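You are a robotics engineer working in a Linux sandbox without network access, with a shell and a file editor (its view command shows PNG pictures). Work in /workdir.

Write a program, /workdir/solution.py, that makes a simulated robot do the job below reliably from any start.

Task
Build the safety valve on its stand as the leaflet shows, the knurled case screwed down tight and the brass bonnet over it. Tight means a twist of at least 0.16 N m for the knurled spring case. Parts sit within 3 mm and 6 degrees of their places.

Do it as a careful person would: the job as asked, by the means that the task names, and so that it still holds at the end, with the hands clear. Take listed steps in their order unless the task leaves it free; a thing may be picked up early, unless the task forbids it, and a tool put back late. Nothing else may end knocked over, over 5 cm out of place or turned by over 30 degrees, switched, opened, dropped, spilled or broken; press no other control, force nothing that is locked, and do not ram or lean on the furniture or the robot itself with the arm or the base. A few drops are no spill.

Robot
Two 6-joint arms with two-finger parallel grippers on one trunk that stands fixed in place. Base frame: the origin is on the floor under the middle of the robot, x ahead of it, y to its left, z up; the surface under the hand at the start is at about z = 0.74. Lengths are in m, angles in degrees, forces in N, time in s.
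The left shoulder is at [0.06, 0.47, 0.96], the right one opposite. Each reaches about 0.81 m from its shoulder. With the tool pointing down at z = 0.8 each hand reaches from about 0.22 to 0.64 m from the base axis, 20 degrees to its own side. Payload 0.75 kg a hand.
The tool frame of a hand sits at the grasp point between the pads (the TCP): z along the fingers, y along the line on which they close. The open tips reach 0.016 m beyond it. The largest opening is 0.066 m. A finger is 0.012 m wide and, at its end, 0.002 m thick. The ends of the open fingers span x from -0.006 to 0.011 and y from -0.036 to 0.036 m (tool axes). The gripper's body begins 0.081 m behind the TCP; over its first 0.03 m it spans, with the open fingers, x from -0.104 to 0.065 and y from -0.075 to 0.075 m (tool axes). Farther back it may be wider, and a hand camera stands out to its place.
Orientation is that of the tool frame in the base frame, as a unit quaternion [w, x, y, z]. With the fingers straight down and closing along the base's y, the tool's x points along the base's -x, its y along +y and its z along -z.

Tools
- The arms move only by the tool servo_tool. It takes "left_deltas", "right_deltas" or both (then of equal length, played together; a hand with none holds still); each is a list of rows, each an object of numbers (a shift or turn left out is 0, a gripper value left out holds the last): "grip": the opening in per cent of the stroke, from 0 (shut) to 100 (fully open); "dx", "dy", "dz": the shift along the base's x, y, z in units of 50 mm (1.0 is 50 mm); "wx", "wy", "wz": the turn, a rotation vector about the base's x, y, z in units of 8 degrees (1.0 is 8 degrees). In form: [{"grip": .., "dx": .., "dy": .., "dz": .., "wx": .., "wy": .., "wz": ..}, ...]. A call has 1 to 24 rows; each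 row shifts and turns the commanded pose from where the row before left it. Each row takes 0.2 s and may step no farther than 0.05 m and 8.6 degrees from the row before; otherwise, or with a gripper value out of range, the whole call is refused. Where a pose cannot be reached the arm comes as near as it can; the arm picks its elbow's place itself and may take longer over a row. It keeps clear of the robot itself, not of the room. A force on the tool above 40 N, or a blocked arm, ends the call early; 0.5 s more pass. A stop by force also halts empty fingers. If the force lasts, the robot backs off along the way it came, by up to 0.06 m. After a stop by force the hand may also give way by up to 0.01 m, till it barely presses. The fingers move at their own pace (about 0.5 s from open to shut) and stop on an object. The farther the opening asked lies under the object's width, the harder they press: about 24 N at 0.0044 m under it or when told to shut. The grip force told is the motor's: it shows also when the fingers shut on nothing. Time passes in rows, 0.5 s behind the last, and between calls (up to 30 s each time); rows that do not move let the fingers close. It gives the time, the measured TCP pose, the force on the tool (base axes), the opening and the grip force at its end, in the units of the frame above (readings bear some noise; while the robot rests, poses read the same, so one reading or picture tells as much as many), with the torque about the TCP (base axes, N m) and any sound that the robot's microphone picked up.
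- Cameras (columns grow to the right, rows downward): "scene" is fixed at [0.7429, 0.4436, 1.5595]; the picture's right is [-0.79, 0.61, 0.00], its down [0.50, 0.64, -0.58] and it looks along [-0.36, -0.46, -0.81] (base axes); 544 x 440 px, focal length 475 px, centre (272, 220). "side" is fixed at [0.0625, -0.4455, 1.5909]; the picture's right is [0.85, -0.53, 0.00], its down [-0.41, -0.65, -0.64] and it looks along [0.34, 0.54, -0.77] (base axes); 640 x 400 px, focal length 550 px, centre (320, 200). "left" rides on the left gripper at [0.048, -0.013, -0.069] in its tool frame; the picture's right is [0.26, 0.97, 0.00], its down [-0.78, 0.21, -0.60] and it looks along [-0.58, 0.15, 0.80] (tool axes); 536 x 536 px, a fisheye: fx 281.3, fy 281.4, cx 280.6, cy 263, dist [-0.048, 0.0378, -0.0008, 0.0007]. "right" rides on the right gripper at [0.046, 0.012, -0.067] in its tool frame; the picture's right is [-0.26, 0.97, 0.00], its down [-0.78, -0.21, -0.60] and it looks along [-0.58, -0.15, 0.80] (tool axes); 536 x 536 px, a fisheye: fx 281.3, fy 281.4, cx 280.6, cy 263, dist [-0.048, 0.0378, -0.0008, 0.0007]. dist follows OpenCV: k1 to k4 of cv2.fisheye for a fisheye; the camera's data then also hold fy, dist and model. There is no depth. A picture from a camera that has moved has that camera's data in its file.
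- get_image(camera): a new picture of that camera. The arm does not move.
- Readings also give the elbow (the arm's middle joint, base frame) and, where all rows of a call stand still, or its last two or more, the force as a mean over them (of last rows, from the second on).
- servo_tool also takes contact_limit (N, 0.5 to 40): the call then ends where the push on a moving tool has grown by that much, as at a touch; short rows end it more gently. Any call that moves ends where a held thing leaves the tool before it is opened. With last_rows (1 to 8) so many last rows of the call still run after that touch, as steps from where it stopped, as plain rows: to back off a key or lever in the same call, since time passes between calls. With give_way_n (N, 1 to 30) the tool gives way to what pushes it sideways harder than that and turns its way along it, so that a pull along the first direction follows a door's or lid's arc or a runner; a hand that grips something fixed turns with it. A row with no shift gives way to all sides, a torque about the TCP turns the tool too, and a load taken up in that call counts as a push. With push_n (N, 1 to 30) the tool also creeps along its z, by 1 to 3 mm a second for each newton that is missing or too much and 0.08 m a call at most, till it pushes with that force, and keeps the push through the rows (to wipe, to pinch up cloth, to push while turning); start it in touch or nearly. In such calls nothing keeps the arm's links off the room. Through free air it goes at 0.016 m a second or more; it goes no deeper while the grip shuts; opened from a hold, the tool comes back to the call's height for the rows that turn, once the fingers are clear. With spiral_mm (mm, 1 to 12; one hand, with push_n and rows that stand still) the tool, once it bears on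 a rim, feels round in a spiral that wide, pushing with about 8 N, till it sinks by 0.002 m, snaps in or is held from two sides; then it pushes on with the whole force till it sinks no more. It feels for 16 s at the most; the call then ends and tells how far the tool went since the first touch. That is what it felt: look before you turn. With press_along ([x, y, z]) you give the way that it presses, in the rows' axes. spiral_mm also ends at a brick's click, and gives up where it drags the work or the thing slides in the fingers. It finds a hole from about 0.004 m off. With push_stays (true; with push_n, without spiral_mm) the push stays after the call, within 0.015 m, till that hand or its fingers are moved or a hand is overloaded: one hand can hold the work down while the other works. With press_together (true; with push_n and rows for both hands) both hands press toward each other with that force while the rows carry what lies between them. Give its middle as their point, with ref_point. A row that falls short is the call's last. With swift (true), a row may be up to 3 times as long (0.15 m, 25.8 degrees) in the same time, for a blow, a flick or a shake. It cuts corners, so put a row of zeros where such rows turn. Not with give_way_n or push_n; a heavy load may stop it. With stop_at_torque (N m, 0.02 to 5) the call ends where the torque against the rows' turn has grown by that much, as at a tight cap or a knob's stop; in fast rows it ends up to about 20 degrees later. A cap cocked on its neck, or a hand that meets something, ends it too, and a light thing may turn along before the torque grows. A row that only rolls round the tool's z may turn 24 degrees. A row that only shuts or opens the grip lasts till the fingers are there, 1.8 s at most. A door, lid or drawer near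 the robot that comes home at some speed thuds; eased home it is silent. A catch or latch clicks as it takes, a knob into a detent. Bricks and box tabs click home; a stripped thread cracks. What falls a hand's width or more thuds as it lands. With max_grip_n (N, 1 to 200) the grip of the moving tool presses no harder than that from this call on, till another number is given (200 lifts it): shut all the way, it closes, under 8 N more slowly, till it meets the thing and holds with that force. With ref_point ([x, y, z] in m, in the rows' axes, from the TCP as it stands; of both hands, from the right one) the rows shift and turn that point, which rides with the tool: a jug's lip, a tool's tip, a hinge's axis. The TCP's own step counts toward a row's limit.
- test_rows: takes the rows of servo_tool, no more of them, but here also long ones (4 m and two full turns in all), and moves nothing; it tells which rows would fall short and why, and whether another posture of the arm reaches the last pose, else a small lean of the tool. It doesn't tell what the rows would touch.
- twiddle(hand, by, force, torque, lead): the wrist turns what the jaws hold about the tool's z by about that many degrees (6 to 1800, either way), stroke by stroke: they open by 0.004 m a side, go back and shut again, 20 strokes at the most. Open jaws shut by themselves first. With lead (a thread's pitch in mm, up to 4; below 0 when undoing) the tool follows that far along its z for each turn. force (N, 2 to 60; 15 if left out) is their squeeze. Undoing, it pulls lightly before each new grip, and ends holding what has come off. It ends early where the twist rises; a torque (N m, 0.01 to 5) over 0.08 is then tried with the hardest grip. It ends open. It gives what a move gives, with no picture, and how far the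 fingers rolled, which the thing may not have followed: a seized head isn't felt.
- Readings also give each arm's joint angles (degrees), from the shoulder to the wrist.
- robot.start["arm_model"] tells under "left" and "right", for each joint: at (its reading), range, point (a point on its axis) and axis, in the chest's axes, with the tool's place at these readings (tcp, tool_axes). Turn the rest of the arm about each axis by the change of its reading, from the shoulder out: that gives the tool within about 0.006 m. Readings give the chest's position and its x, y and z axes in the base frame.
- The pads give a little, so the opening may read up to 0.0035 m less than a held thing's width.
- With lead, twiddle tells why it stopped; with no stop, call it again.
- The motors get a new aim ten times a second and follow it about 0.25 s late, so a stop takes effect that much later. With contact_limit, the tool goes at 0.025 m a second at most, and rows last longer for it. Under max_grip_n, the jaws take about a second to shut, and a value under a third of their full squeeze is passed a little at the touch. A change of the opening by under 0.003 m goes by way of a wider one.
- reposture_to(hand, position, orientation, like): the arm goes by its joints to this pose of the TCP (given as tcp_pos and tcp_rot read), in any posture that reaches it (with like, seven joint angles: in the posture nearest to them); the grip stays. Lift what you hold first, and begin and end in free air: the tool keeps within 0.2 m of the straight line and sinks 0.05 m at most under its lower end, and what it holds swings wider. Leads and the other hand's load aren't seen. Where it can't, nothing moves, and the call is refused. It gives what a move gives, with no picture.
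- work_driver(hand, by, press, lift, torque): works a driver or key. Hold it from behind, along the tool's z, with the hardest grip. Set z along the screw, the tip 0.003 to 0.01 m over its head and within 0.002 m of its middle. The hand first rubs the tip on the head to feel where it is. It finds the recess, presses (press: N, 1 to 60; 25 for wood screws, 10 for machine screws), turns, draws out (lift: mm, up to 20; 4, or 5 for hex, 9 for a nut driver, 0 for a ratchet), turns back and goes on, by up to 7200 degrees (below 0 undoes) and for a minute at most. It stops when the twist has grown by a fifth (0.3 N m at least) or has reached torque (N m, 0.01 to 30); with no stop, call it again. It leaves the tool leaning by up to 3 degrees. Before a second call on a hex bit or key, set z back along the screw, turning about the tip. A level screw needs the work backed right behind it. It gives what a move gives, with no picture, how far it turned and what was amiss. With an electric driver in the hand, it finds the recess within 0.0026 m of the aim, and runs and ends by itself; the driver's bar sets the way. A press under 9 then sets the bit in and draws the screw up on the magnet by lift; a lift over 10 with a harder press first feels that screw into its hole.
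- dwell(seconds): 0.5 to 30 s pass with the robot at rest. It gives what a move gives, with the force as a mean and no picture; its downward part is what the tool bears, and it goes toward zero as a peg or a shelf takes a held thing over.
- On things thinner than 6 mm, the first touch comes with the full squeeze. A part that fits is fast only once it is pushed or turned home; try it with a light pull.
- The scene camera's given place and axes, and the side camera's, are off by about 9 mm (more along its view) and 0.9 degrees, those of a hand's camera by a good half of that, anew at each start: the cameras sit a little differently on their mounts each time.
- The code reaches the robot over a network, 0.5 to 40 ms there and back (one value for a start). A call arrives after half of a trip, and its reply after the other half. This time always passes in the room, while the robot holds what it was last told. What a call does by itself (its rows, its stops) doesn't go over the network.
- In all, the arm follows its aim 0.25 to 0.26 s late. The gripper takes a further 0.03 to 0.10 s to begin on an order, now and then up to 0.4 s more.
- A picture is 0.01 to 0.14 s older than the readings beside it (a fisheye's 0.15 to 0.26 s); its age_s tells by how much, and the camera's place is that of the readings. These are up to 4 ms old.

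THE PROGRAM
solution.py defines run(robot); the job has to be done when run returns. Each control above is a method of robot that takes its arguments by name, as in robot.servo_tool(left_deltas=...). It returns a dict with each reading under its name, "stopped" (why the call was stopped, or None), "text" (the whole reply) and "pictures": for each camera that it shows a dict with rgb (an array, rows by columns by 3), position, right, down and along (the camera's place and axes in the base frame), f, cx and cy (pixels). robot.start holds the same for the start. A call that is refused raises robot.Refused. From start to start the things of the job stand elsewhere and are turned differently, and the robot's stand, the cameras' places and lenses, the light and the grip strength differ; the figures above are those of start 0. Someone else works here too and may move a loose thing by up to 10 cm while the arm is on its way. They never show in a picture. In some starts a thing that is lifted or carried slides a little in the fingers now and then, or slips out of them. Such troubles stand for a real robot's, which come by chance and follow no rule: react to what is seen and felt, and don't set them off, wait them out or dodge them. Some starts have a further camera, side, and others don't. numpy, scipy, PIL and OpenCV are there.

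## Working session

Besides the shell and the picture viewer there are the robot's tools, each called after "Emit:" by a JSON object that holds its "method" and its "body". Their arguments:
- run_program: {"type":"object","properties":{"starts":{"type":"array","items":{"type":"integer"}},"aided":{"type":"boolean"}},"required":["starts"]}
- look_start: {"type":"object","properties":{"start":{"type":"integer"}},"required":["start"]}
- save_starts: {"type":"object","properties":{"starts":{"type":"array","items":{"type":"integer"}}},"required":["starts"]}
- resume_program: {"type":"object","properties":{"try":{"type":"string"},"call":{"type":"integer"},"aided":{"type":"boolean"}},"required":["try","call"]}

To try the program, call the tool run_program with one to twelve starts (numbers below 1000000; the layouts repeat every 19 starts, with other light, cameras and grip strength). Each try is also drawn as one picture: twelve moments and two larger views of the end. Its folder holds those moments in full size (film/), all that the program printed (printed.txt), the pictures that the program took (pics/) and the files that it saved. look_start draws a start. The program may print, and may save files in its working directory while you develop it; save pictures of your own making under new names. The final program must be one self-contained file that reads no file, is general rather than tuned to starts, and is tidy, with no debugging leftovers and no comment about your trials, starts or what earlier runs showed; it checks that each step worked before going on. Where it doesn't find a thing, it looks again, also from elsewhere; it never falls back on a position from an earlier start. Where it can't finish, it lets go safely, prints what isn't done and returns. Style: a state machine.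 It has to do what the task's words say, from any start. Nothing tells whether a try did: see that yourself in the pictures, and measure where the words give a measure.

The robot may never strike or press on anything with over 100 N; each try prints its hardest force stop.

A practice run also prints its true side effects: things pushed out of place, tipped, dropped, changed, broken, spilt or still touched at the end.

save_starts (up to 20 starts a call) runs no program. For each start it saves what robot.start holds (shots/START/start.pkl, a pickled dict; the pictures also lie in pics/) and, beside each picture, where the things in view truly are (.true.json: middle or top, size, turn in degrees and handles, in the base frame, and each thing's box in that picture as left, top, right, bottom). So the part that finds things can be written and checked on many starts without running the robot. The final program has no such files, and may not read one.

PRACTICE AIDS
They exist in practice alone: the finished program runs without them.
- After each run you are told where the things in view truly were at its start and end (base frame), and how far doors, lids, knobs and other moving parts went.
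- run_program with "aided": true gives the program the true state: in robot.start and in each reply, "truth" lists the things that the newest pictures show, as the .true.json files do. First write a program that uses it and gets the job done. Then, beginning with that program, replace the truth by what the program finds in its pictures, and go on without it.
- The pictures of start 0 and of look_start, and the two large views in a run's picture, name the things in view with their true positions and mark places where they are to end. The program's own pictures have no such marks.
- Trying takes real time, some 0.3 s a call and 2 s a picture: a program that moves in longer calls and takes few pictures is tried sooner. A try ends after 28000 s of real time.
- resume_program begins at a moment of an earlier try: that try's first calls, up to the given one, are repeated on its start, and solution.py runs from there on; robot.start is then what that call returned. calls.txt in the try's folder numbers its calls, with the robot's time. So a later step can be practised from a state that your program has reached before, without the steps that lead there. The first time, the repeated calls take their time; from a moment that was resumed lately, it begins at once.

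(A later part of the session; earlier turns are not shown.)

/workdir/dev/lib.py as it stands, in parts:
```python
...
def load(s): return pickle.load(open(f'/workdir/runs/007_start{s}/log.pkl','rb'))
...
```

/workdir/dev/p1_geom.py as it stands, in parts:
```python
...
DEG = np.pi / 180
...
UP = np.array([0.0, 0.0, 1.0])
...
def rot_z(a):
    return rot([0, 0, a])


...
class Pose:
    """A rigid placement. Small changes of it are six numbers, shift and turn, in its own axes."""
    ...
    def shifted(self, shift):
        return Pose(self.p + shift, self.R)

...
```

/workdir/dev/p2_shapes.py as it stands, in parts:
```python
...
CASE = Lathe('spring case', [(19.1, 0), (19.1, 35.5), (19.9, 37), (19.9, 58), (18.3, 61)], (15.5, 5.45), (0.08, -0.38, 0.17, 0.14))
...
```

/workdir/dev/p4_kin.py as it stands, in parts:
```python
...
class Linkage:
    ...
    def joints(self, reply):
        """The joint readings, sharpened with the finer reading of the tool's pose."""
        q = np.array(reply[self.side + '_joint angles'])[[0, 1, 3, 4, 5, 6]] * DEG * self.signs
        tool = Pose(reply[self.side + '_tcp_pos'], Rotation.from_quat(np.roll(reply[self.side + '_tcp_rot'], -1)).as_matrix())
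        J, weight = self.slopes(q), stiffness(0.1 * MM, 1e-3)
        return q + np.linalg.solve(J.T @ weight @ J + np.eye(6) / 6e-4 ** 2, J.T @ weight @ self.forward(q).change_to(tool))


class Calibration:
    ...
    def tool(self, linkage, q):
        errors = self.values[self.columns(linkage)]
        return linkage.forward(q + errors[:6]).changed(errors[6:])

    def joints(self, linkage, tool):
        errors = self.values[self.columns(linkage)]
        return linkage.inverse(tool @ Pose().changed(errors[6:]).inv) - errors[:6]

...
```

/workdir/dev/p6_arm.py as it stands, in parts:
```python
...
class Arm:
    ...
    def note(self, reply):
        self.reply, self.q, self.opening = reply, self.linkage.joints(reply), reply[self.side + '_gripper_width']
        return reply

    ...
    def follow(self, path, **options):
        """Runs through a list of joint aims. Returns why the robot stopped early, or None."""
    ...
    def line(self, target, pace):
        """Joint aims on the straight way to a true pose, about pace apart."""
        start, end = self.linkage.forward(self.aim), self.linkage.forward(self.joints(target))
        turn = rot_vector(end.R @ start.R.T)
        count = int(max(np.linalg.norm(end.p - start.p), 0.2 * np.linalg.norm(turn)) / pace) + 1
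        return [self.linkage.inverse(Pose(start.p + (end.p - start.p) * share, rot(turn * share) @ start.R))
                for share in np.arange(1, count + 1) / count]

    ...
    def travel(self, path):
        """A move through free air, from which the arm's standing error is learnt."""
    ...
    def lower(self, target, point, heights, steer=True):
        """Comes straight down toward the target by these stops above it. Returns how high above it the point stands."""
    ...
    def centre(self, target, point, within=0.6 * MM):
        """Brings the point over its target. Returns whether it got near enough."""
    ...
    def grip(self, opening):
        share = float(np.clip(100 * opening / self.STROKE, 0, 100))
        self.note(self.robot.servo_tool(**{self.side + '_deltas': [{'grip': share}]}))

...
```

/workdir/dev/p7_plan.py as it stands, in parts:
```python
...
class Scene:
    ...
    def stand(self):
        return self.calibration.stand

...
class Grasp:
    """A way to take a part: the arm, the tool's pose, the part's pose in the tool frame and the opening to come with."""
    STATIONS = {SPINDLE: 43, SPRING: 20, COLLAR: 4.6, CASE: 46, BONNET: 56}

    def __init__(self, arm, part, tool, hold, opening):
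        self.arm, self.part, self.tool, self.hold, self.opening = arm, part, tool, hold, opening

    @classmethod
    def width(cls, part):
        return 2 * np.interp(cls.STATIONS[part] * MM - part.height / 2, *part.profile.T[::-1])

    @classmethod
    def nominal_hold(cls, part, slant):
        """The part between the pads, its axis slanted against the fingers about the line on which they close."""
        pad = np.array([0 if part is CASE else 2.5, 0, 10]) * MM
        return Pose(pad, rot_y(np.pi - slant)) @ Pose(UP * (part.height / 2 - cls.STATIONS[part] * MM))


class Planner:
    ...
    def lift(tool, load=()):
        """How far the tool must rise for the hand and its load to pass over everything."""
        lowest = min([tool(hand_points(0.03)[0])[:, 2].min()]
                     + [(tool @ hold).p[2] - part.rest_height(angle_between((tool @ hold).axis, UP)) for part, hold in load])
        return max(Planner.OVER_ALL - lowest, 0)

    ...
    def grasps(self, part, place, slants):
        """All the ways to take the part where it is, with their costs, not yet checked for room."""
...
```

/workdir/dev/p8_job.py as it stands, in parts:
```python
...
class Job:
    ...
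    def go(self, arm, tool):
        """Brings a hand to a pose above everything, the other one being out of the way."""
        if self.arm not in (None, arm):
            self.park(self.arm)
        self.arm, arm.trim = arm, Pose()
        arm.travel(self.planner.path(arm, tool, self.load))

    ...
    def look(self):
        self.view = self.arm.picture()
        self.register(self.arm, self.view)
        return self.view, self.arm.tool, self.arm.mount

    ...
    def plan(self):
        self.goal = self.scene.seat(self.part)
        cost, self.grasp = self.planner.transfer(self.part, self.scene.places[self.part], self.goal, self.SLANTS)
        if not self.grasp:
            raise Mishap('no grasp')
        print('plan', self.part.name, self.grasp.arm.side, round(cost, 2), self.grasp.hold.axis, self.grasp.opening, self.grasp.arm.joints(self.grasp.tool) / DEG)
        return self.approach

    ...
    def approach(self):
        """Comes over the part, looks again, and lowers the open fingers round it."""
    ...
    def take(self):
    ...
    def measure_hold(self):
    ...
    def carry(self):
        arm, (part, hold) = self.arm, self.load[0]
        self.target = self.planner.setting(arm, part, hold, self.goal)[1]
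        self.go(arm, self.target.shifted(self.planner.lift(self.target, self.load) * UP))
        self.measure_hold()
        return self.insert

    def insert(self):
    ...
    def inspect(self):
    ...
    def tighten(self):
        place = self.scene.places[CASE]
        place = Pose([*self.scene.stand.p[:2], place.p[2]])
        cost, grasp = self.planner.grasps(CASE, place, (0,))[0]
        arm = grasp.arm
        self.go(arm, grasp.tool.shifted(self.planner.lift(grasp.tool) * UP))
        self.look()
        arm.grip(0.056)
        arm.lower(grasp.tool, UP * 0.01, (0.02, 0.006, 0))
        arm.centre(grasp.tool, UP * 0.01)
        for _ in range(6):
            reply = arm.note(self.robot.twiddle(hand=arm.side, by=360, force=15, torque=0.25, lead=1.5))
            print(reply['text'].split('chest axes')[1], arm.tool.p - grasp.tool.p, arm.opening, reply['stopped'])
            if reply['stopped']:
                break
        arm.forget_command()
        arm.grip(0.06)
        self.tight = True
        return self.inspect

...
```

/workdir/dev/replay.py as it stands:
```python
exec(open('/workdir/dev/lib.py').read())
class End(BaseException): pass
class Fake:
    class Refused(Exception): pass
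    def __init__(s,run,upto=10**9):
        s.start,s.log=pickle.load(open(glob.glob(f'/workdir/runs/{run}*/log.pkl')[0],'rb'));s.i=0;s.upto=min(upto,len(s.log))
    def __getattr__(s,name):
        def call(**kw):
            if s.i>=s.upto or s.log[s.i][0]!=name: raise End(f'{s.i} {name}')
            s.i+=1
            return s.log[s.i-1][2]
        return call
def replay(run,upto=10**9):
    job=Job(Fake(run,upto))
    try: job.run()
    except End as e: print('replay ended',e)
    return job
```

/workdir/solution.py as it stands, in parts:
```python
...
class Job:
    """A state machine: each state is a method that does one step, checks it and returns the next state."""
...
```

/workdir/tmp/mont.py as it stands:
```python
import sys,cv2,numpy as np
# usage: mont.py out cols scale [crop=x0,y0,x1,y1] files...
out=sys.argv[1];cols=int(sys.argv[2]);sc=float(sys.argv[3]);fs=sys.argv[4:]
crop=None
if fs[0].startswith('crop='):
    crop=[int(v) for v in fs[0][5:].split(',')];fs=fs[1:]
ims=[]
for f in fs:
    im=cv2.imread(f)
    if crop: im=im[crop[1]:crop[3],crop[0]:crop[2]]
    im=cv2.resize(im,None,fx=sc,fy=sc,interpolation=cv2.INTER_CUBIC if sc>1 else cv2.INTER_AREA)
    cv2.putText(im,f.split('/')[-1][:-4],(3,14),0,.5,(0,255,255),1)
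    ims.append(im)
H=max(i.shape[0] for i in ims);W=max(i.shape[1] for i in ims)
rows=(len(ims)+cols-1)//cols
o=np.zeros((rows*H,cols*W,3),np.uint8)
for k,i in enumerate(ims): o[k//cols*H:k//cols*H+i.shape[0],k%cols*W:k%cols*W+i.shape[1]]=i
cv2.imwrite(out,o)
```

View /workdir/runs/013_start0/film.png

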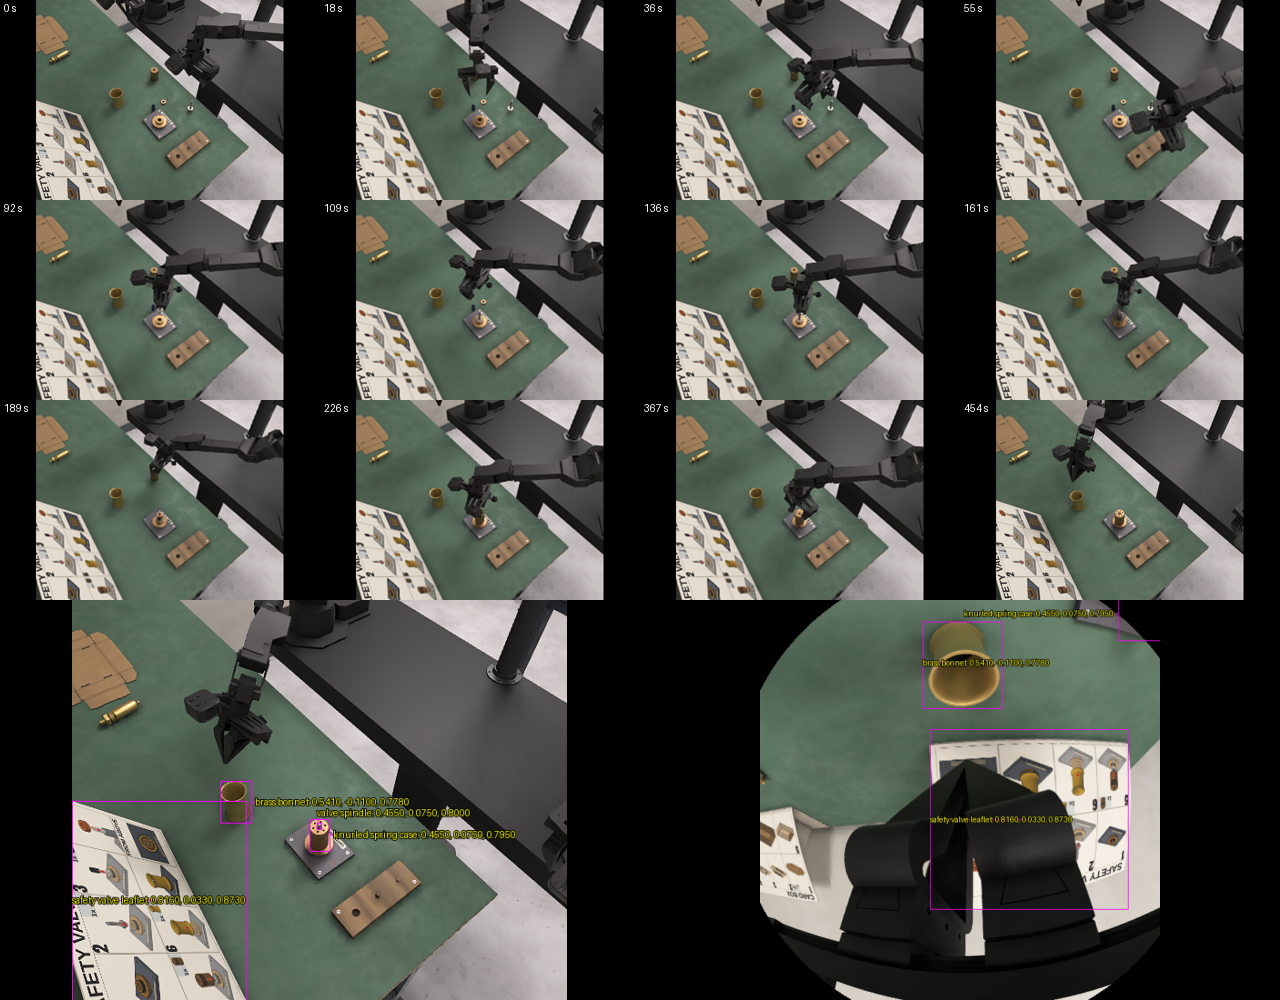

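```bash
cd /workdir
cat > dev/dbg.py <<'E'


import pickle as _pk, time as _tm, io as _io, base64 as _b64, builtins as _bi
np.set_printoptions(precision=2, suppress=True, linewidth=200)
_run, _trace, _states = run, [], []
def trace(*a):
    _trace.append(' '.join(f'{x:.2f}' if isinstance(x, (float, np.floating)) else str(x) for x in a))
def print(*a):
    trace('PRINT', *a); _bi.print(*a)
class _Rec:
    def __init__(s, robot):
        s._r, s.start, s.Refused, s.log, s.base = robot, robot.start, robot.Refused, [], 0
    def __getattr__(s, name):
        f = getattr(s._r, name)
        def call(**kw):
            r = f(**kw); s.log.append((name, kw, r))
            if r.get('stopped'): trace('   [stopped', s.base + len(s.log), r['stopped'][:110], ']')
            if name == 'get_image': trace('   [pic', sum(n == 'get_image' for n, _, _ in s.log), 'call', s.base + len(s.log), ']')
            return r
        return call
def _names():
    return {k: v for k, v in globals().items() if not k.startswith('_') and (isinstance(v, type) or type(v).__name__ in ('Lathe', 'Bench', 'Leaflet'))}
def _dump(job):
    ids = {id(v): k for k, v in _names().items()}; ids[id(job.robot)] = 'robot'
    class P(_pk.Pickler):
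        def persistent_id(s, o):
            if isinstance(o, np.ndarray) and o.size > 50000: return 'big'
            if isinstance(o, dict) and 'text' in o: return 'reply'
            return ids.get(id(o))
    f = _io.BytesIO(); P(f).dump(job.__dict__); return f.getvalue()
def _load(data, robot):
    class U(_pk.Unpickler):
        def persistent_load(s, k): return robot if k == 'robot' else None if k == 'big' else robot.start if k == 'reply' else globals()[k]
    return U(_io.BytesIO(data)).load()
_STATES = 'survey choose locate plan approach take carry insert set_down release inspect tighten recover give_up finish'.split()
def _wrap(name):
    f = getattr(Job, name)
    def state(self):
        n = self.robot.base + len(self.robot.log)
        if name != 'choose': trace(f'== {name} call {n}', self.part.name if self.part else '', f't={self.robot.log[-1][2].get("t", 0) if self.robot.log else 0:.0f} cpu={_tm.process_time() - _T0:.0f}')
        _states.append((n, name, _dump(self)))
        return f(self)
    state.__name__ = name
    setattr(Job, name, state)
for _n in _STATES:
    if hasattr(Job, _n): _wrap(_n)
RESUME = None
def run(robot):
    global _T0
    rec = _Rec(robot); _T0 = _tm.process_time()
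    try:
        if RESUME:
            rec.base = RESUME[0]
            job = Job(rec); job.__dict__.update(_load(_b64.b64decode(RESUME[2]), rec))
            if 'experiment' in globals(): experiment(job)
            else:
                job.survey = getattr(job, RESUME[1]); job.run()
        elif 'experiment' in globals(): experiment(Job(rec))
        else: _run(rec)
    finally:
        _bi.print('cpu', round(_tm.process_time() - _T0))
        open('trace.txt', 'w').write('\n'.join(_trace) + '\n')
        _pk.dump((dict(robot.start), rec.log), open('log.pkl', 'wb')); _pk.dump(_states, open('states.pkl', 'wb'))
E
cat > dev/resume.py <<'E'
import sys,pickle,glob,base64
run,call=sys.argv[1],int(sys.argv[2]);name=sys.argv[3] if len(sys.argv)>3 else None
S=[s for s in pickle.load(open(glob.glob(f'/workdir/runs/{run}*/states.pkl')[0],'rb')) if s[0]==call and name in(None,s[1])]
n,name,data=S[0]
open('/workdir/dev/res_state.py','w').write(f'\nRESUME = ({n}, {name!r}, {base64.b64encode(data)!r})\n');print(n,name,len(data))
E
cat > dev/build.sh <<'E'
#!/bin/sh
# usage: dev/build.sh [extra files appended after the modules]; with no extras, the #D lines are stripped
cd /workdir
if [ $# -eq 0 ]; then cat dev/p[0-9]*.py | grep -v '#D$' > solution.py; else cat dev/p[0-9]*.py "$@" > solution.py; fi
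python3 -m py_compile solution.py; rm -rf __pycache__; wc -l solution.py
E
cat > tmp/t21.py <<'E'
import os
exec(open('/workdir/dev/replay.py').read())
exec(open('/workdir/dev/dbg.py').read())
os.chdir('/workdir/tmp');F=Fake('013_start0')
try: run(F)
except End: pass
os.system('cp states.pkl /workdir/runs/013_start0/')
for i in (194,195,196,197): 
    r=F.log[i][2];print(i+1,F.log[i][0],r['t'],r['right_tcp_pos'],r['right_gripper_width'],r['right_gripper_force'],r['right_wrist_force'])
print(F.log[197][2]['text'][:300]);print([ (round(x['dx'],2),round(x['dy'],2),round(x['dz'],2)) for x in F.log[197][1]['right_deltas']])
E
python3 tmp/t21.py | tail -9; grep == tmp/trace.txt | tail -8; ls runs/013_start0/pics | tail -4
```

```text
left_tcp_pos: [0.3093, 0.4478, 1.0116]
left_tcp_rot: [0.014, -0.015, 1.0, -0.002]
left_wrist_force: [-0.3, 0.5, -0.5]
left_moment: [-0.02, -0.02, -0.04]
left_gripper_width: 0.0661
left_gripper_force: 0.0
left_joint angles: [5.0, -20.8, 0.0, 120.5, 0.1, 78.8, 6.6]
left_elbow: [0.0077, 0.473,
[(0.01, -0.03, 0.49), (-0.0, -0.01, 0.32), (-0.0, -0.01, 0.32), (-0.0, -0.01, 0.32), (-0.0, -0.01, 0.32), (-0.0, -0.01, 0.32), (-0.0, -0.01, 0.32), (-0.11, 0.36, -0.32), (-0.1, 0.41, -0.01), (-0.14, 0.48, -0.01), (-0.18, 0.53, -0.0), (-0.22, 0.54, 0.0), (-0.25, 0.51, 0.01), (-0.26, 0.45, 0.01), (-0.24, 0.37, 0.02), (-0.2, 0.28, 0.02)]
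== tighten call 156 spring case t=0 cpu=32
== inspect call 174 spring case t=421 cpu=32
== plan call 179 bonnet t=0 cpu=33
== approach call 179 bonnet t=0 cpu=33
== take call 196 bonnet t=450 cpu=33
== carry call 197 bonnet t=452 cpu=33
== recover call 198 bonnet t=454 cpu=33
== give_up call 198 bonnet t=454 cpu=33
215_right.json
215_right.png
221_right.json
221_right.png
```

```bash
cd /workdir; python3 tmp/t21.py | grep -E "^19[5-8] "; python3 tmp/mont.py tmp/a.png 2 1.1 runs/013_start0/pics/221_right.png runs/013_start0/film/11_454s.png; cat shots/0/pics/000_scene.true.json | python3 -c "
import json,sys
for t in (lambda d: d if isinstance(d,list) else d.get('things',d))(json.load(sys.stdin)): print(t)" | cut -c1-330 | head -8
```

```text
195 servo_tool 449.5 [0.5266, -0.1139, 0.809] 0.0659 0.1 [-0.9, -0.2, 0.0]
196 servo_tool 450.3 [0.5269, -0.1122, 0.8092] 0.0659 0.2 [-1.0, -0.2, 0.0]
197 servo_tool 451.9 [0.5268, -0.1102, 0.8093] 0.0511 24.0 [0.3, 0.8, -0.7]
198 servo_tool 454.1 [0.5281, -0.1094, 0.9151] 0.0002 17.0 [0.4, 0.6, 0.8]
{'name': 'valve spindle', 'centre': [0.304, 0.101, 0.776], 'size': [0.024, 0.024, 0.072], 'yaw': 124.0, 'tilt': 0, 'foot_top_z': [0.74, 0.812], 'box': [333, 221, 345, 245]}
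{'name': 'valve spring', 'centre': [0.43, -0.001, 0.755], 'size': [0.017, 0.017, 0.03], 'yaw': 18.0, 'tilt': 0, 'foot_top_z': [0.74, 0.77], 'box': [254, 229, 262, 244]}
{'name': 'spring collar', 'centre': [0.372, -0.002, 0.744], 'size': [0.023, 0.023, 0.009], 'yaw': -132.0, 'tilt': 0, 'foot_top_z': [0.74, 0.749], 'box': [275, 219, 286, 231]}
{'name': 'brass bonnet', 'centre': [0.536, -0.124, 0.778], 'size': [0.058, 0.058, 0.077], 'yaw': -58.0, 'tilt': 0, 'foot_top_z': [0.74, 0.817], 'box': [161, 193, 196, 239]}
{'name': 'knurled spring case', 'centre': [0.316, -0.146, 0.77], 'size': [0.04, 0.04, 0.061], 'yaw': 35.0, 'tilt': 0, 'foot_top_z': [0.74, 0.801], 'box': [251, 148, 269, 179]}
```

View /workdir/tmp/a.png

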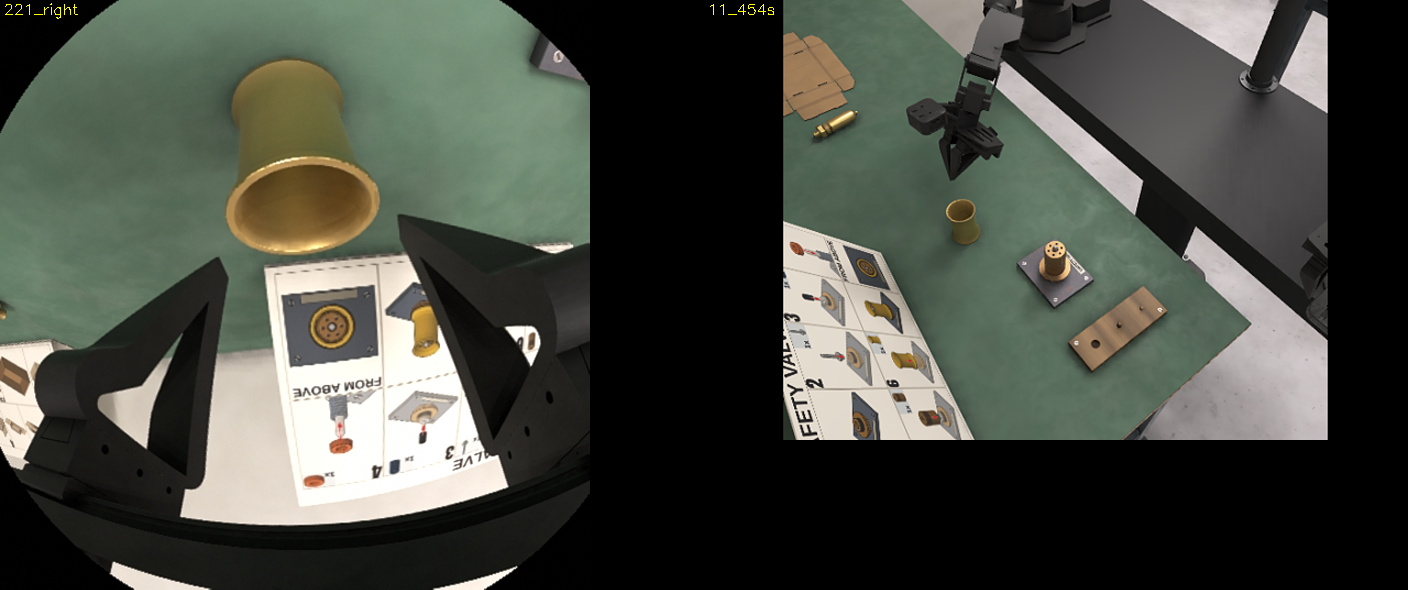

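```bash
cd /workdir; sed -i 's/BONNET: 56}/BONNET: 34}/' dev/p7_plan.py; sed -i "s/^\( *\)print(\('search'\|'plan'\|'refit'\|'short'\|'hold'\|'width'\|'measure_hold'\|'centred'\|'  down'\|'  seated'\|'inspect'\|reply\[\)\(.*\)$/\1trace(\2\3  #D/" dev/p8_job.py; grep -n "print(" dev/p8_job.py; python3 dev/resume.py 013 179 plan; dev/build.sh dev/dbg.py dev/res_state.py
```

```text
26:                print(f'{state.__name__}: {mishap}')
273:        print('not done:', ', '.join(part.name for part in PARTS if part not in self.built))
179 plan 27081
1417 solution.py
```

Emit:
{"method": "resume_program", "body": {"try": "013_start0", "call": 179, "aided": true}}

```text
start 0: the program ran to its end; ended at 476 s after 36 calls; force stops 0; side effects: none; picture: runs/014_start0/film.png
truly, at the start (base frame, m): valve spindle middle [0.304, 0.101, 0.776], turned 124.0 degrees; valve spring middle [0.43, -0.001, 0.755], turned 18.0 degrees; spring collar middle [0.372, -0.002, 0.744], turned -132.0 degrees; brass bonnet middle [0.536, -0.124, 0.778], turned -58.0 degrees; knurled spring case middle [0.316, -0.146, 0.77], turned 35.0 degrees
truly, at the end (base frame, m): valve spindle middle [0.455, 0.075, 0.8], turned 147.0 degrees; valve spring middle [0.456, 0.076, 0.796], turned 48.0 degrees; spring collar middle [0.455, 0.076, 0.816], turned -122.0 degrees; brass bonnet middle [0.37, -0.035, 0.769], turned -165.0 degrees; knurled spring case middle [0.455, 0.075, 0.795], turned 39.0 degrees; steam whistle middle [0.625, -0.565, 0.754], turned -82.0 degrees; card box left front ear middle [0.541, -0.713, 0.741], turned to 0.0 degrees (shut 90.0, open 0.0)
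truly, parts that move: card box left front ear turns from 90 (shut) to 0 (open) degrees: 0 at the start, 0 to 0 on the way, 0 at the end
cpu 1
```

```bash
cd /workdir; cat $(ls -d runs/* | tail -1)/trace.txt
```

```text
== plan call 179 bonnet t=0 cpu=0
plan bonnet right 2.84 [-0.5   0.   -0.87] 0.07 [ 42.36  43.76  82.82 -31.83  27.85  58.77]
== approach call 179 bonnet t=0 cpu=0
   [pic 1 call 183 ]
refit 0.85 136 [ 0.84 -0.29 -0.01] 0.09
   [pic 2 call 188 ]
refit 0.85 141 [-0.78  0.07  0.12] 0.10
short 1.43 [0.62 0.18 1.43]
== take call 195 bonnet t=451 cpu=1
hold [0.32 0.01 6.39] [-0.5   0.01 -0.87]
width 0.05 0.05
== carry call 196 bonnet t=453 cpu=1
   [pic 3 call 199 ]
measure_hold 0.14 159 0.29 [ 1.48 -0.58  1.47] [ 0.03 -0.29 -0.02]
== insert call 199 bonnet t=0 cpu=1
centred True [ 0.84  0.54 77.01] [-0.07 -0.49  0.  ]
  down 65 [ 2.    2.18 69.94] [0.0, -0.2, 3.0]
  seated [ 2.    2.18 69.94] [0.0, -0.2, 3.0] None
== inspect call 209 bonnet t=468 cpu=1
   [pic 4 call 214 ]
inspect bonnet 0.04 160 0.18 [-0.26  0.31 71.13] [ 0.51 -1.19 57.28]
== finish call 214 bonnet t=0 cpu=1
```

```bash
cd /workdir; ls runs/014_start0/pics; python3 tmp/mont.py tmp/a.png 2 1.0 $(ls runs/014_start0/pics/*.png | tail -3) $(ls runs/014_start0/film/*.png | tail -1); python3 - <<'E'
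import pickle
s,L=pickle.load(open('/workdir/runs/014_start0/log.pkl','rb'))
for i,(n,k,r) in enumerate(L):
    if 't' in r and i>12: print(i+180,n,r['t'],r['right_tcp_pos'],r['right_gripper_width'],r['right_gripper_force'],r['right_wrist_force'],r.get('sound'))
E
```

```text
212_left.json
212_left.png
216_right.json
216_right.png
222_right.json
222_right.png
233_right.json
233_right.png
249_right.json
249_right.png
193 servo_tool 449.2 [0.5275, -0.1132, 0.793] 0.0659 0.1 [-0.5, -0.9, 1.3] None
194 servo_tool 450.1 [0.527, -0.1118, 0.7894] 0.0659 0.0 [-1.1, 0.2, 0.7] None
195 servo_tool 451.0 [0.5263, -0.112, 0.788] 0.0659 0.0 [0.4, 0.7, 0.3] None
196 servo_tool 452.6 [0.5242, -0.1123, 0.787] 0.0479 24.2 [-1.2, -0.5, -0.2] None
197 servo_tool 456.4 [0.4632, 0.0659, 0.8929] 0.0556 24.3 [-3.0, -8.0, -1.6] None
198 dwell 457.4 [0.4563, 0.072, 0.8938] 0.0554 23.7 [-3.4, -7.2, -2.1] None
200 servo_tool 458.9 [0.4404, 0.0913, 0.897] 0.0554 23.9 [-3.7, -8.1, -2.0] None
201 servo_tool 460.6 [0.4459, 0.0895, 0.8995] 0.0554 23.8 [-0.5, 0.8, -1.0] None
202 servo_tool 461.4 [0.4458, 0.0895, 0.8993] 0.0554 24.3 [-1.5, -1.8, 0.7] None
203 servo_tool 462.1 [0.4485, 0.0839, 0.8922] 0.0554 23.8 [3.2, 4.5, -1.0] None
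204 servo_tool 462.9 [0.4488, 0.0834, 0.8921] 0.0554 24.0 [-2.2, -1.6, -2.2] None
205 servo_tool 463.6 [0.449, 0.0833, 0.8923] 0.0554 24.2 [-1.8, -1.8, -3.8] None
206 servo_tool 464.4 [0.4502, 0.084, 0.894] 0.0554 23.4 [-3.7, -5.2, -3.2] None
207 servo_tool 465.1 [0.4504, 0.0842, 0.8942] 0.0554 24.2 [-0.5, 0.0, -0.5] None
208 servo_tool 466.7 [0.4512, 0.0851, 0.8873] 0.0554 24.2 [0.0, -0.2, 3.0] None
209 servo_tool 467.6 [0.45, 0.0834, 0.884] 0.066 0.2 [-3.3, -4.2, 0.2] None
210 servo_tool 468.4 [0.4511, 0.0826, 0.8854] 0.066 0.1 [-0.7, -0.9, -1.5] None
211 servo_tool 469.1 [0.4511, 0.0827, 0.8857] 0.066 0.1 [0.4, 0.1, -1.4] None
212 servo_tool 470.4 [0.4316, 0.0605, 0.8944] 0.066 0.0 [3.2, 4.9, -0.3] None
213 dwell 471.4 [0.4308, 0.0606, 0.8945] 0.066 0.1 [2.2, 3.4, -0.6] None
215 servo_tool 476.1 [0.3181, -0.4461, 1.018] 0.066 0.0 [1.4, 0.4, 1.2] None
```

View /workdir/tmp/a.png

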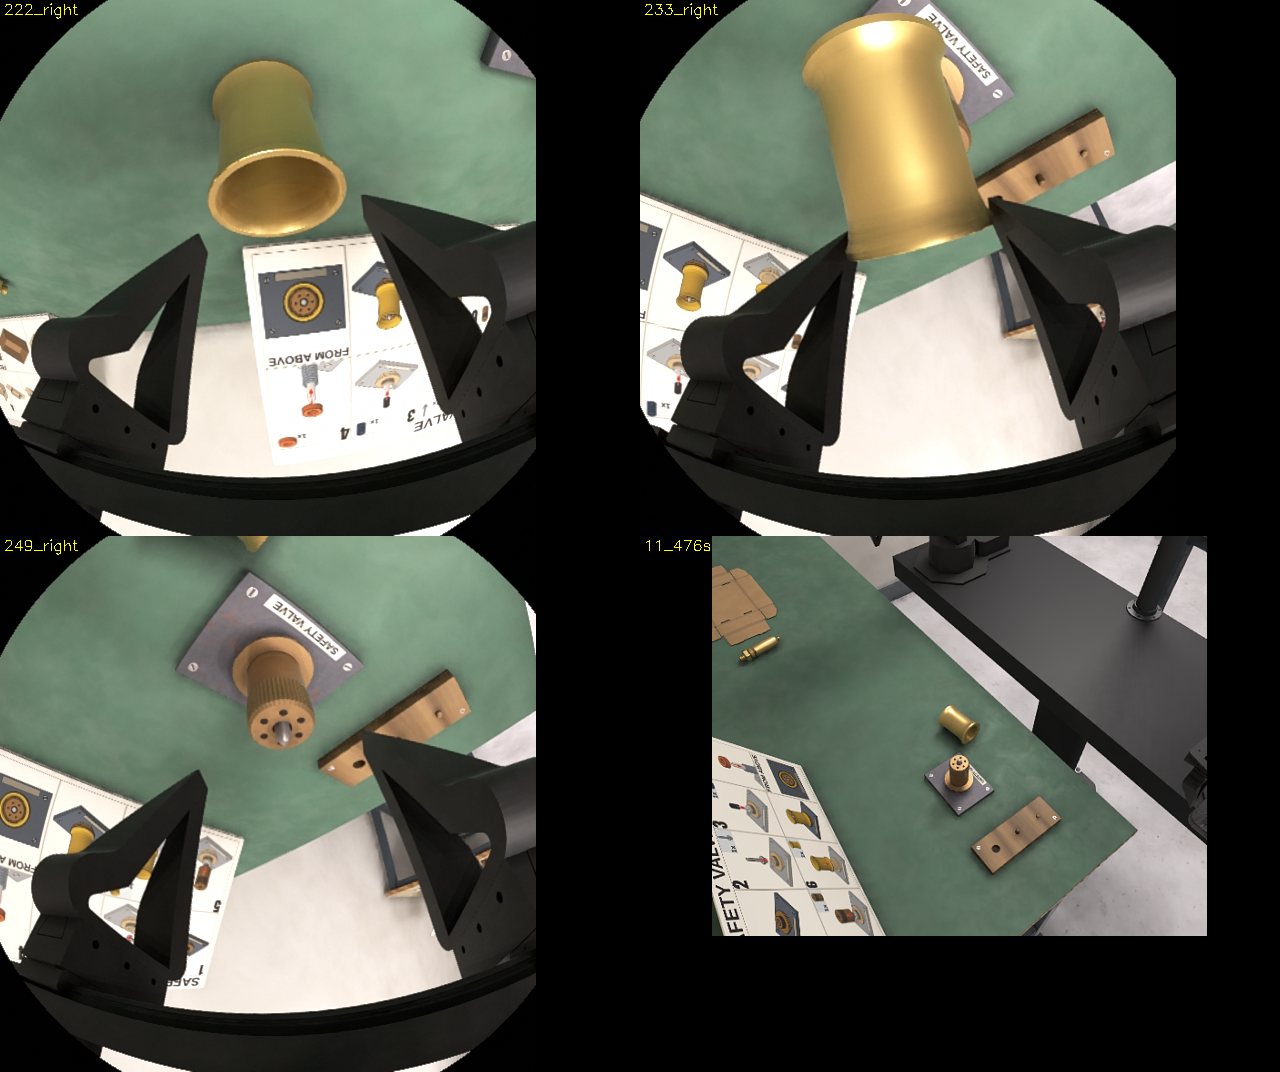

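```bash
cd /workdir; cat > dev/x3.py <<'E'

def experiment(job):
    job.plan(); job.approach(); job.take(); arm = job.arm
    def rep(tag):
        r = arm.reply; trace(tag, r['t'], np.array(r['right_tcp_pos'])*1e3, r['right_gripper_width']*1e3, r['right_gripper_force'], r['right_wrist_force'], r['right_moment'], r['stopped'], r['text'].split('chest axes')[1][55:])
    rep('taken'); job.measure_hold()
    for i in range(7):
        arm.follow(arm.line(arm.calibration.tool(arm.linkage, arm.aim).shifted(0.015*UP), 0.008)); rep('up')
        if i in (1,3,6): job.measure_hold()
    job.carry(); rep('carried'); job.insert(); job.inspect()
E
dev/build.sh dev/dbg.py dev/res_state.py dev/x3.py
```

```text
1427 solution.py
```

Emit:
{"method": "resume_program", "body": {"try": "013_start0", "call": 179, "aided": true}}

```text
start 0: the program crashed; ended at 467 s after 34 calls; force stops 0; side effects: sv bonnet is still touched; picture: runs/015_start0/film.png
truly, at the start (base frame, m): valve spindle middle [0.304, 0.101, 0.776], turned 124.0 degrees; valve spring middle [0.43, -0.001, 0.755], turned 18.0 degrees; spring collar middle [0.372, -0.002, 0.744], turned -132.0 degrees; brass bonnet middle [0.536, -0.124, 0.778], turned -58.0 degrees; knurled spring case middle [0.316, -0.146, 0.77], turned 35.0 degrees
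truly, at the end (base frame, m): valve spindle middle [0.455, 0.075, 0.8], turned 147.0 degrees; brass bonnet middle [0.488, 0.043, 0.852], turned -15.0 degrees; knurled spring case middle [0.455, 0.075, 0.795], turned 39.0 degrees; safety valve leaflet middle [0.816, 0.033, 0.873], turned -95.0 degrees
truly, parts that move: card box left front ear turns from 90 (shut) to 0 (open) degrees: 0 at the start, 0 to 0 on the way, 0 at the end
cpu 1
Traceback (most recent call last):
  File "solution.py", line 1407, in run
    if 'experiment' in globals(): experiment(job)
                                  ~~~~~~~~~~^^^^^
  File "solution.py", line 1427, in experiment
    job.carry(); rep('carried'); job.insert(); job.inspect()
    ~~~~~~~~~^^
  File "solution.py", line 1394, in state
    return f(self)
  File "solution.py", line 1277, in carry
    self.go(arm, self.target.shifted(self.planner.lift(self.target, self.load) * UP))
    ~~~~~~~^^^^^^^^^^^^^^^^^^^^^^^^^^^^^^^^^^^^^^^^^^^^^^^^^^^^^^^^^^^^^^^^^^^^^^^^^^
  File "solution.py", line 1113, in go
    arm.travel(self.planner.path(arm, tool, self.load))
    ~~~~~~~~~~^^^^^^^^^^^^^^^^^^^^^^^^^^^^^^^^^^^^^^^^^
  File "solution.py", line 842, in travel
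    raise Mishap(f'the {self.side} arm fell short of its aim')
<run_path>.Mishap: the right arm fell short of its aim
```

```bash
cd /workdir; tail -n +10 $(ls -d runs/* | tail -1)/trace.txt
```

```text
hold [ 0.76 -0.36  6.15] [-0.5   0.01 -0.86]
width 0.05 0.05
taken 453.00 [ 527.1 -112.2  787.9] 47.90 23.90 [-1.2, -0.7, 4.5] [-0.28, 0.06, -0.05] None 1.0]]
   [pic 3 call 199 ]
measure_hold 0.77 149 0.77 [ 0.86  0.08 -1.26] [ 1.48  0.72 -0.83]
up 455.10 [ 522.7 -116.3  791.1] 47.90 24.30 [0.2, 0.1, -5.9] [0.05, -0.04, 0.01] None 1.0]]
up 456.00 [ 523.6 -114.9  806.3] 47.90 24.40 [1.2, 0.7, -5.3] [0.03, -0.06, 0.0] None 1.0]]
   [pic 4 call 203 ]
measure_hold 0.81 147 0.81 [-0.07 -0.02 -0.08] [ 0.02 -0.39 -0.02]
up 458.60 [ 525.3 -115.6  823.8] 53.10 24.40 [0.6, 0.4, -5.2] [0.07, 0.02, 0.08] None 1.0]]
up 459.50 [ 525.2 -115.9  836.4] 53.10 24.30 [0.2, 0.1, -5.1] [0.02, 0.0, -0.03] None 1.0]]
   [pic 5 call 207 ]
measure_hold 0.16 160 0.25 [-0.19 -0.39  0.68] [-1.7   0.23  0.96]
up 461.60 [ 525.9 -115.3  851.4] 53.10 23.80 [0.5, 0.9, -4.7] [0.03, -0.01, -0.01] None 1.0]]
up 462.50 [ 525.8 -114.8  866.2] 53.10 24.90 [0.1, 0.3, -4.9] [0.05, -0.01, 0.0] None 1.0]]
up 463.50 [ 526.6 -114.4  881.8] 53.10 24.50 [0.3, 0.2, -5.5] [0.03, -0.05, -0.01] None 1.0]]
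   [pic 6 call 212 ]
measure_hold 0.13 158 0.26 [1.37 0.24 1.05] [ 1.89  1.55 -1.02]
== carry call 212 bonnet t=0 cpu=1
```

```bash
cd /workdir; python3 tmp/mont.py tmp/a.png 4 0.62 $(ls runs/015_start0/pics/*.png | tail -4)
```

```text
(no output)
```

View /workdir/tmp/a.png

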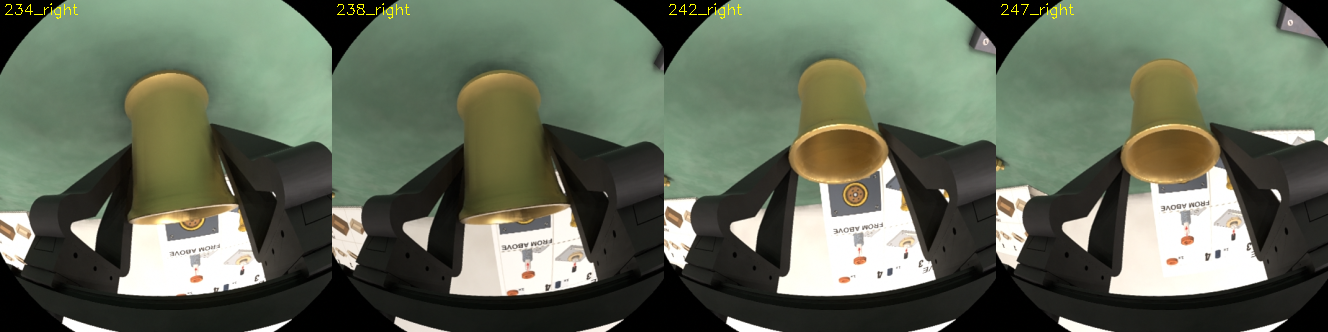

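```bash
cd /workdir
cat > dev/x3.py <<'E'

def experiment(job):
    place = Pose([*job.scene.stand.p[:2], job.scene.places[CASE].p[2]])
    cost, grasp = job.planner.grasps(CASE, place, (0,))[0]
    arm = grasp.arm; R = job.robot; s = arm.side
    def spun(a, dz=0): return Pose(place.p + dz * UP, rot_z(-a * DEG)) @ Pose(-place.p) @ grasp.tool
    def truth():
        t = [x for x in R.get_image(camera=s)['truth'] if 'case' in x['name']]
        return t and (t[0]['yaw'], t[0]['centre'][2], t[0]['foot_top_z'], t[0]['tilt'])
    def rep(tag):
        r = arm.reply; trace(tag, r['t'], (arm.tool.p - place.p) * 1e3, 'q5', arm.q[5] / DEG, (arm.aim[5] - arm.q[5]) / DEG, r[s + '_gripper_width'] * 1e3, r[s + '_wrist_force'], r[s + '_moment'], (r['stopped'] or '')[:60], r['text'].split('chest axes')[1][60:], truth())
    job.go(arm, spun(-75).shifted(job.planner.lift(grasp.tool) * UP)); job.look()
    arm.grip(0.056); arm.lower(spun(-75), UP * 0.01, (0.02, 0.006, 0)); arm.centre(spun(-75), UP * 0.01); rep('at')
    for k in range(12):
        dz = -0.0006 * k
        arm.grip(0)
        stop = arm.follow([arm.joints(spun(a, dz - 0.001)) for a in np.arange(-68, 76, 7.15)], stop_at_torque=0.1); rep('turned')
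        if stop: break
        arm.grip(0.052)
        arm.travel([arm.joints(spun(a, dz)) for a in np.arange(68, -76, -7.15)])
    for k in range(16):
        arm.note(R.servo_tool(**{s + '_deltas': [{'wz': -2.5 / 8}, {}, {}]})); rep('more')
E
python3 dev/resume.py 013 156 tighten; dev/build.sh dev/dbg.py dev/res_state.py dev/x3.py
```

```text
156 tighten 25919
1439 solution.py
```

Emit:
{"method": "resume_program", "body": {"try": "013_start0", "call": 156, "aided": true}}

```text
start 0: the program ran to its end; ended at 387 s after 88 calls; force stops 0; side effects: sv case is still touched; picture: runs/016_start0/film.png
truly, at the start (base frame, m): valve spindle middle [0.304, 0.101, 0.776], turned 124.0 degrees; valve spring middle [0.43, -0.001, 0.755], turned 18.0 degrees; spring collar middle [0.372, -0.002, 0.744], turned -132.0 degrees; brass bonnet middle [0.536, -0.124, 0.778], turned -58.0 degrees; knurled spring case middle [0.316, -0.146, 0.77], turned 35.0 degrees
truly, at the end (base frame, m): valve spindle middle [0.455, 0.075, 0.8], turned 147.0 degrees; valve spring middle [0.456, 0.076, 0.796], turned 48.0 degrees; spring collar middle [0.455, 0.076, 0.816], turned -122.0 degrees; brass bonnet middle [0.536, -0.124, 0.778], turned -58.0 degrees; knurled spring case middle [0.455, 0.075, 0.795], turned 24.0 degrees; safety valve leaflet middle [0.816, 0.033, 0.873], turned -95.0 degrees; steam whistle middle [0.625, -0.565, 0.754], turned -82.0 degrees; card box left front ear middle [0.541, -0.713, 0.741], turned to 0.0 degrees (shut 90.0, open 0.0)
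truly, parts that move: card box left front ear turns from 90 (shut) to 0 (open) degrees: 0 at the start, 0 to 0 on the way, 0 at the end
cpu 1
```

```bash
cd /workdir; grep -v "\[pic" $(ls -d runs/* | tail -1)/trace.txt
```

```text
at 229.00 [-0.37  0.05 26.12] q5 -62.23 -0.02 55.90 [1.3, -0.8, 0.9] [0.02, 0.05, 0.01]   (24.0, 0.801, [0.77, 0.831], 0)
turned 238.50 [-0.24  0.1  24.73] q5 88.78 -1.29 39.30 [0.5, -0.2, -9.4] [-0.02, -0.01, 0.08]  , 1.0]] (-126.0, 0.8, [0.77, 0.831], 0)
turned 253.20 [-1.35 -0.97 23.99] q5 88.81 -1.32 39.40 [0.2, -0.3, -5.6] [0.17, 0.2, 0.04]   (85.0, 0.799, [0.769, 0.83], 0)
turned 268.00 [-0.64 -0.32 23.32] q5 89.30 -1.80 39.50 [0.9, 0.4, -4.3] [-0.01, 0.0, 0.08]   (-65.0, 0.799, [0.768, 0.829], 0)
turned 283.00 [-1.4  -0.88 22.97] q5 89.29 -1.79 39.40 [0.8, 0.4, -7.1] [0.19, 0.19, 0.08]   (144.0, 0.798, [0.768, 0.829], 0)
turned 296.90 [-0.72 -0.64 22.69] q5 89.09 -1.60 39.50 [1.8, 0.0, -5.6] [0.24, 0.23, 0.04]   (-5.0, 0.798, [0.767, 0.828], 0)
turned 312.20 [-0.44 -0.08 22.37] q5 88.99 -1.50 39.10 [-0.2, 0.6, -7.2] [0.14, 0.15, 0.08]   (-155.0, 0.797, [0.766, 0.827], 0)
turned 326.40 [-1.49 -0.94 22.08] q5 89.18 -1.69 39.40 [0.3, 0.7, -7.8] [0.04, -0.02, 0.09]   (55.0, 0.796, [0.766, 0.827], 0)
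turned 341.30 [-0.83 -0.75 21.38] q5 89.18 -1.69 39.40 [1.0, 0.2, -4.7] [0.24, 0.21, 0.04]   (-95.0, 0.796, [0.765, 0.826], 0)
turned 357.30 [-0.33 -0.32 20.89] q5 88.98 -1.48 39.30 [2.0, -0.1, -3.1] [0.3, 0.19, 0.05]   (115.0, 0.795, [0.765, 0.826], 0)
   [stopped 211 stopped in row 12 (left hand): the torque grew by the amount asked; the commanded pose is now the measured one ]
turned 368.30 [ 0.84 -1.72 19.54] q5 10.30 0.00 39.10 [-0.8, 0.3, -2.9] [0.1, -0.13, -0.21] stopped in row 12 (left hand): the torque grew by the amount 
stopped in row 12 (left hand): the torque grew by the amount asked; the commanded pose is now the measured one (42.0, 0.795, [0.764, 0.825], 0)
more 369.50 [ 0.83 -1.58 19.57] q5 11.68 -1.38 39.10 [-2.3, 2.2, -1.8] [0.06, -0.19, 0.19]   (41.0, 0.795, [0.764, 0.825], 0)
more 370.70 [ 0.76 -1.7  19.49] q5 14.18 -3.89 39.10 [-1.6, 2.1, -2.3] [-0.08, -0.1, 0.24]   (38.0, 0.795, [0.764, 0.825], 0)
more 371.90 [ 0.73 -1.54 19.59] q5 16.79 -6.50 39.10 [-2.3, 1.6, -2.6] [0.04, -0.21, 0.27]   (37.0, 0.795, [0.764, 0.825], 0)
more 373.10 [ 0.61 -1.33 19.68] q5 19.48 -9.18 39.10 [-2.8, 1.0, -2.9] [0.07, -0.28, 0.26]   (35.0, 0.795, [0.764, 0.825], 0)
more 374.20 [ 0.66 -1.5  19.64] q5 22.20 -11.90 39.10 [-1.5, 1.0, -1.2] [0.21, -0.16, 0.29]   (32.0, 0.795, [0.764, 0.825], 0)
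more 375.40 [ 0.67 -1.51 19.62] q5 24.89 -14.60 39.10 [-1.3, 1.4, -1.1] [0.12, -0.27, 0.36]   (30.0, 0.795, [0.764, 0.825], 0)
more 376.60 [ 0.47 -1.13 19.94] q5 27.51 -17.21 39.10 [-2.5, 3.1, -2.2] [0.11, -0.27, 0.33]   (29.0, 0.795, [0.764, 0.825], 0)
more 377.80 [ 0.59 -1.23 19.95] q5 30.00 -19.70 39.70 [-2.4, 2.9, 0.4] [0.1, -0.31, 0.31]   (26.0, 0.795, [0.764, 0.825], 0)
more 379.00 [ 0.41 -1.03 19.97] q5 32.99 -22.69 39.30 [-3.5, 3.5, -2.8] [0.03, -0.27, 0.24]   (24.0, 0.795, [0.764, 0.825], 0)
more 380.10 [ 0.52 -1.46 20.08] q5 35.61 -25.31 39.30 [-3.1, 2.3, -1.3] [0.1, -0.26, 0.22]   (24.0, 0.795, [0.764, 0.825], 0)
more 381.30 [ 0.7  -1.5  20.06] q5 38.59 -28.29 39.40 [-1.0, 1.3, 1.3] [0.14, -0.16, 0.15]   (24.0, 0.795, [0.764, 0.825], 0)
more 382.50 [ 0.67 -1.38 20.24] q5 40.99 -30.69 39.50 [-0.9, 1.2, 1.8] [0.17, -0.17, 0.19]   (24.0, 0.795, [0.764, 0.825], 0)
more 383.70 [ 0.57 -2.17 20.23] q5 43.16 -32.86 39.80 [-0.5, -0.4, 0.0] [0.18, -0.26, 0.26]   (24.0, 0.795, [0.764, 0.825], 0)
more 384.90 [ 0.41 -1.36 20.44] q5 45.69 -35.39 39.80 [-4.0, 2.7, -3.2] [0.02, -0.34, 0.3]   (24.0, 0.795, [0.764, 0.825], 0)
more 386.00 [ 0.4  -1.24 20.57] q5 48.41 -38.11 40.00 [-4.0, 2.9, -2.4] [0.07, -0.4, 0.34]   (24.0, 0.795, [0.764, 0.825], 0)
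more 387.20 [ 0.37 -1.82 20.53] q5 51.11 -40.81 39.90 [-4.4, 2.7, -1.9] [0.0, -0.4, 0.29]   (24.0, 0.795, [0.764, 0.825], 0)
```

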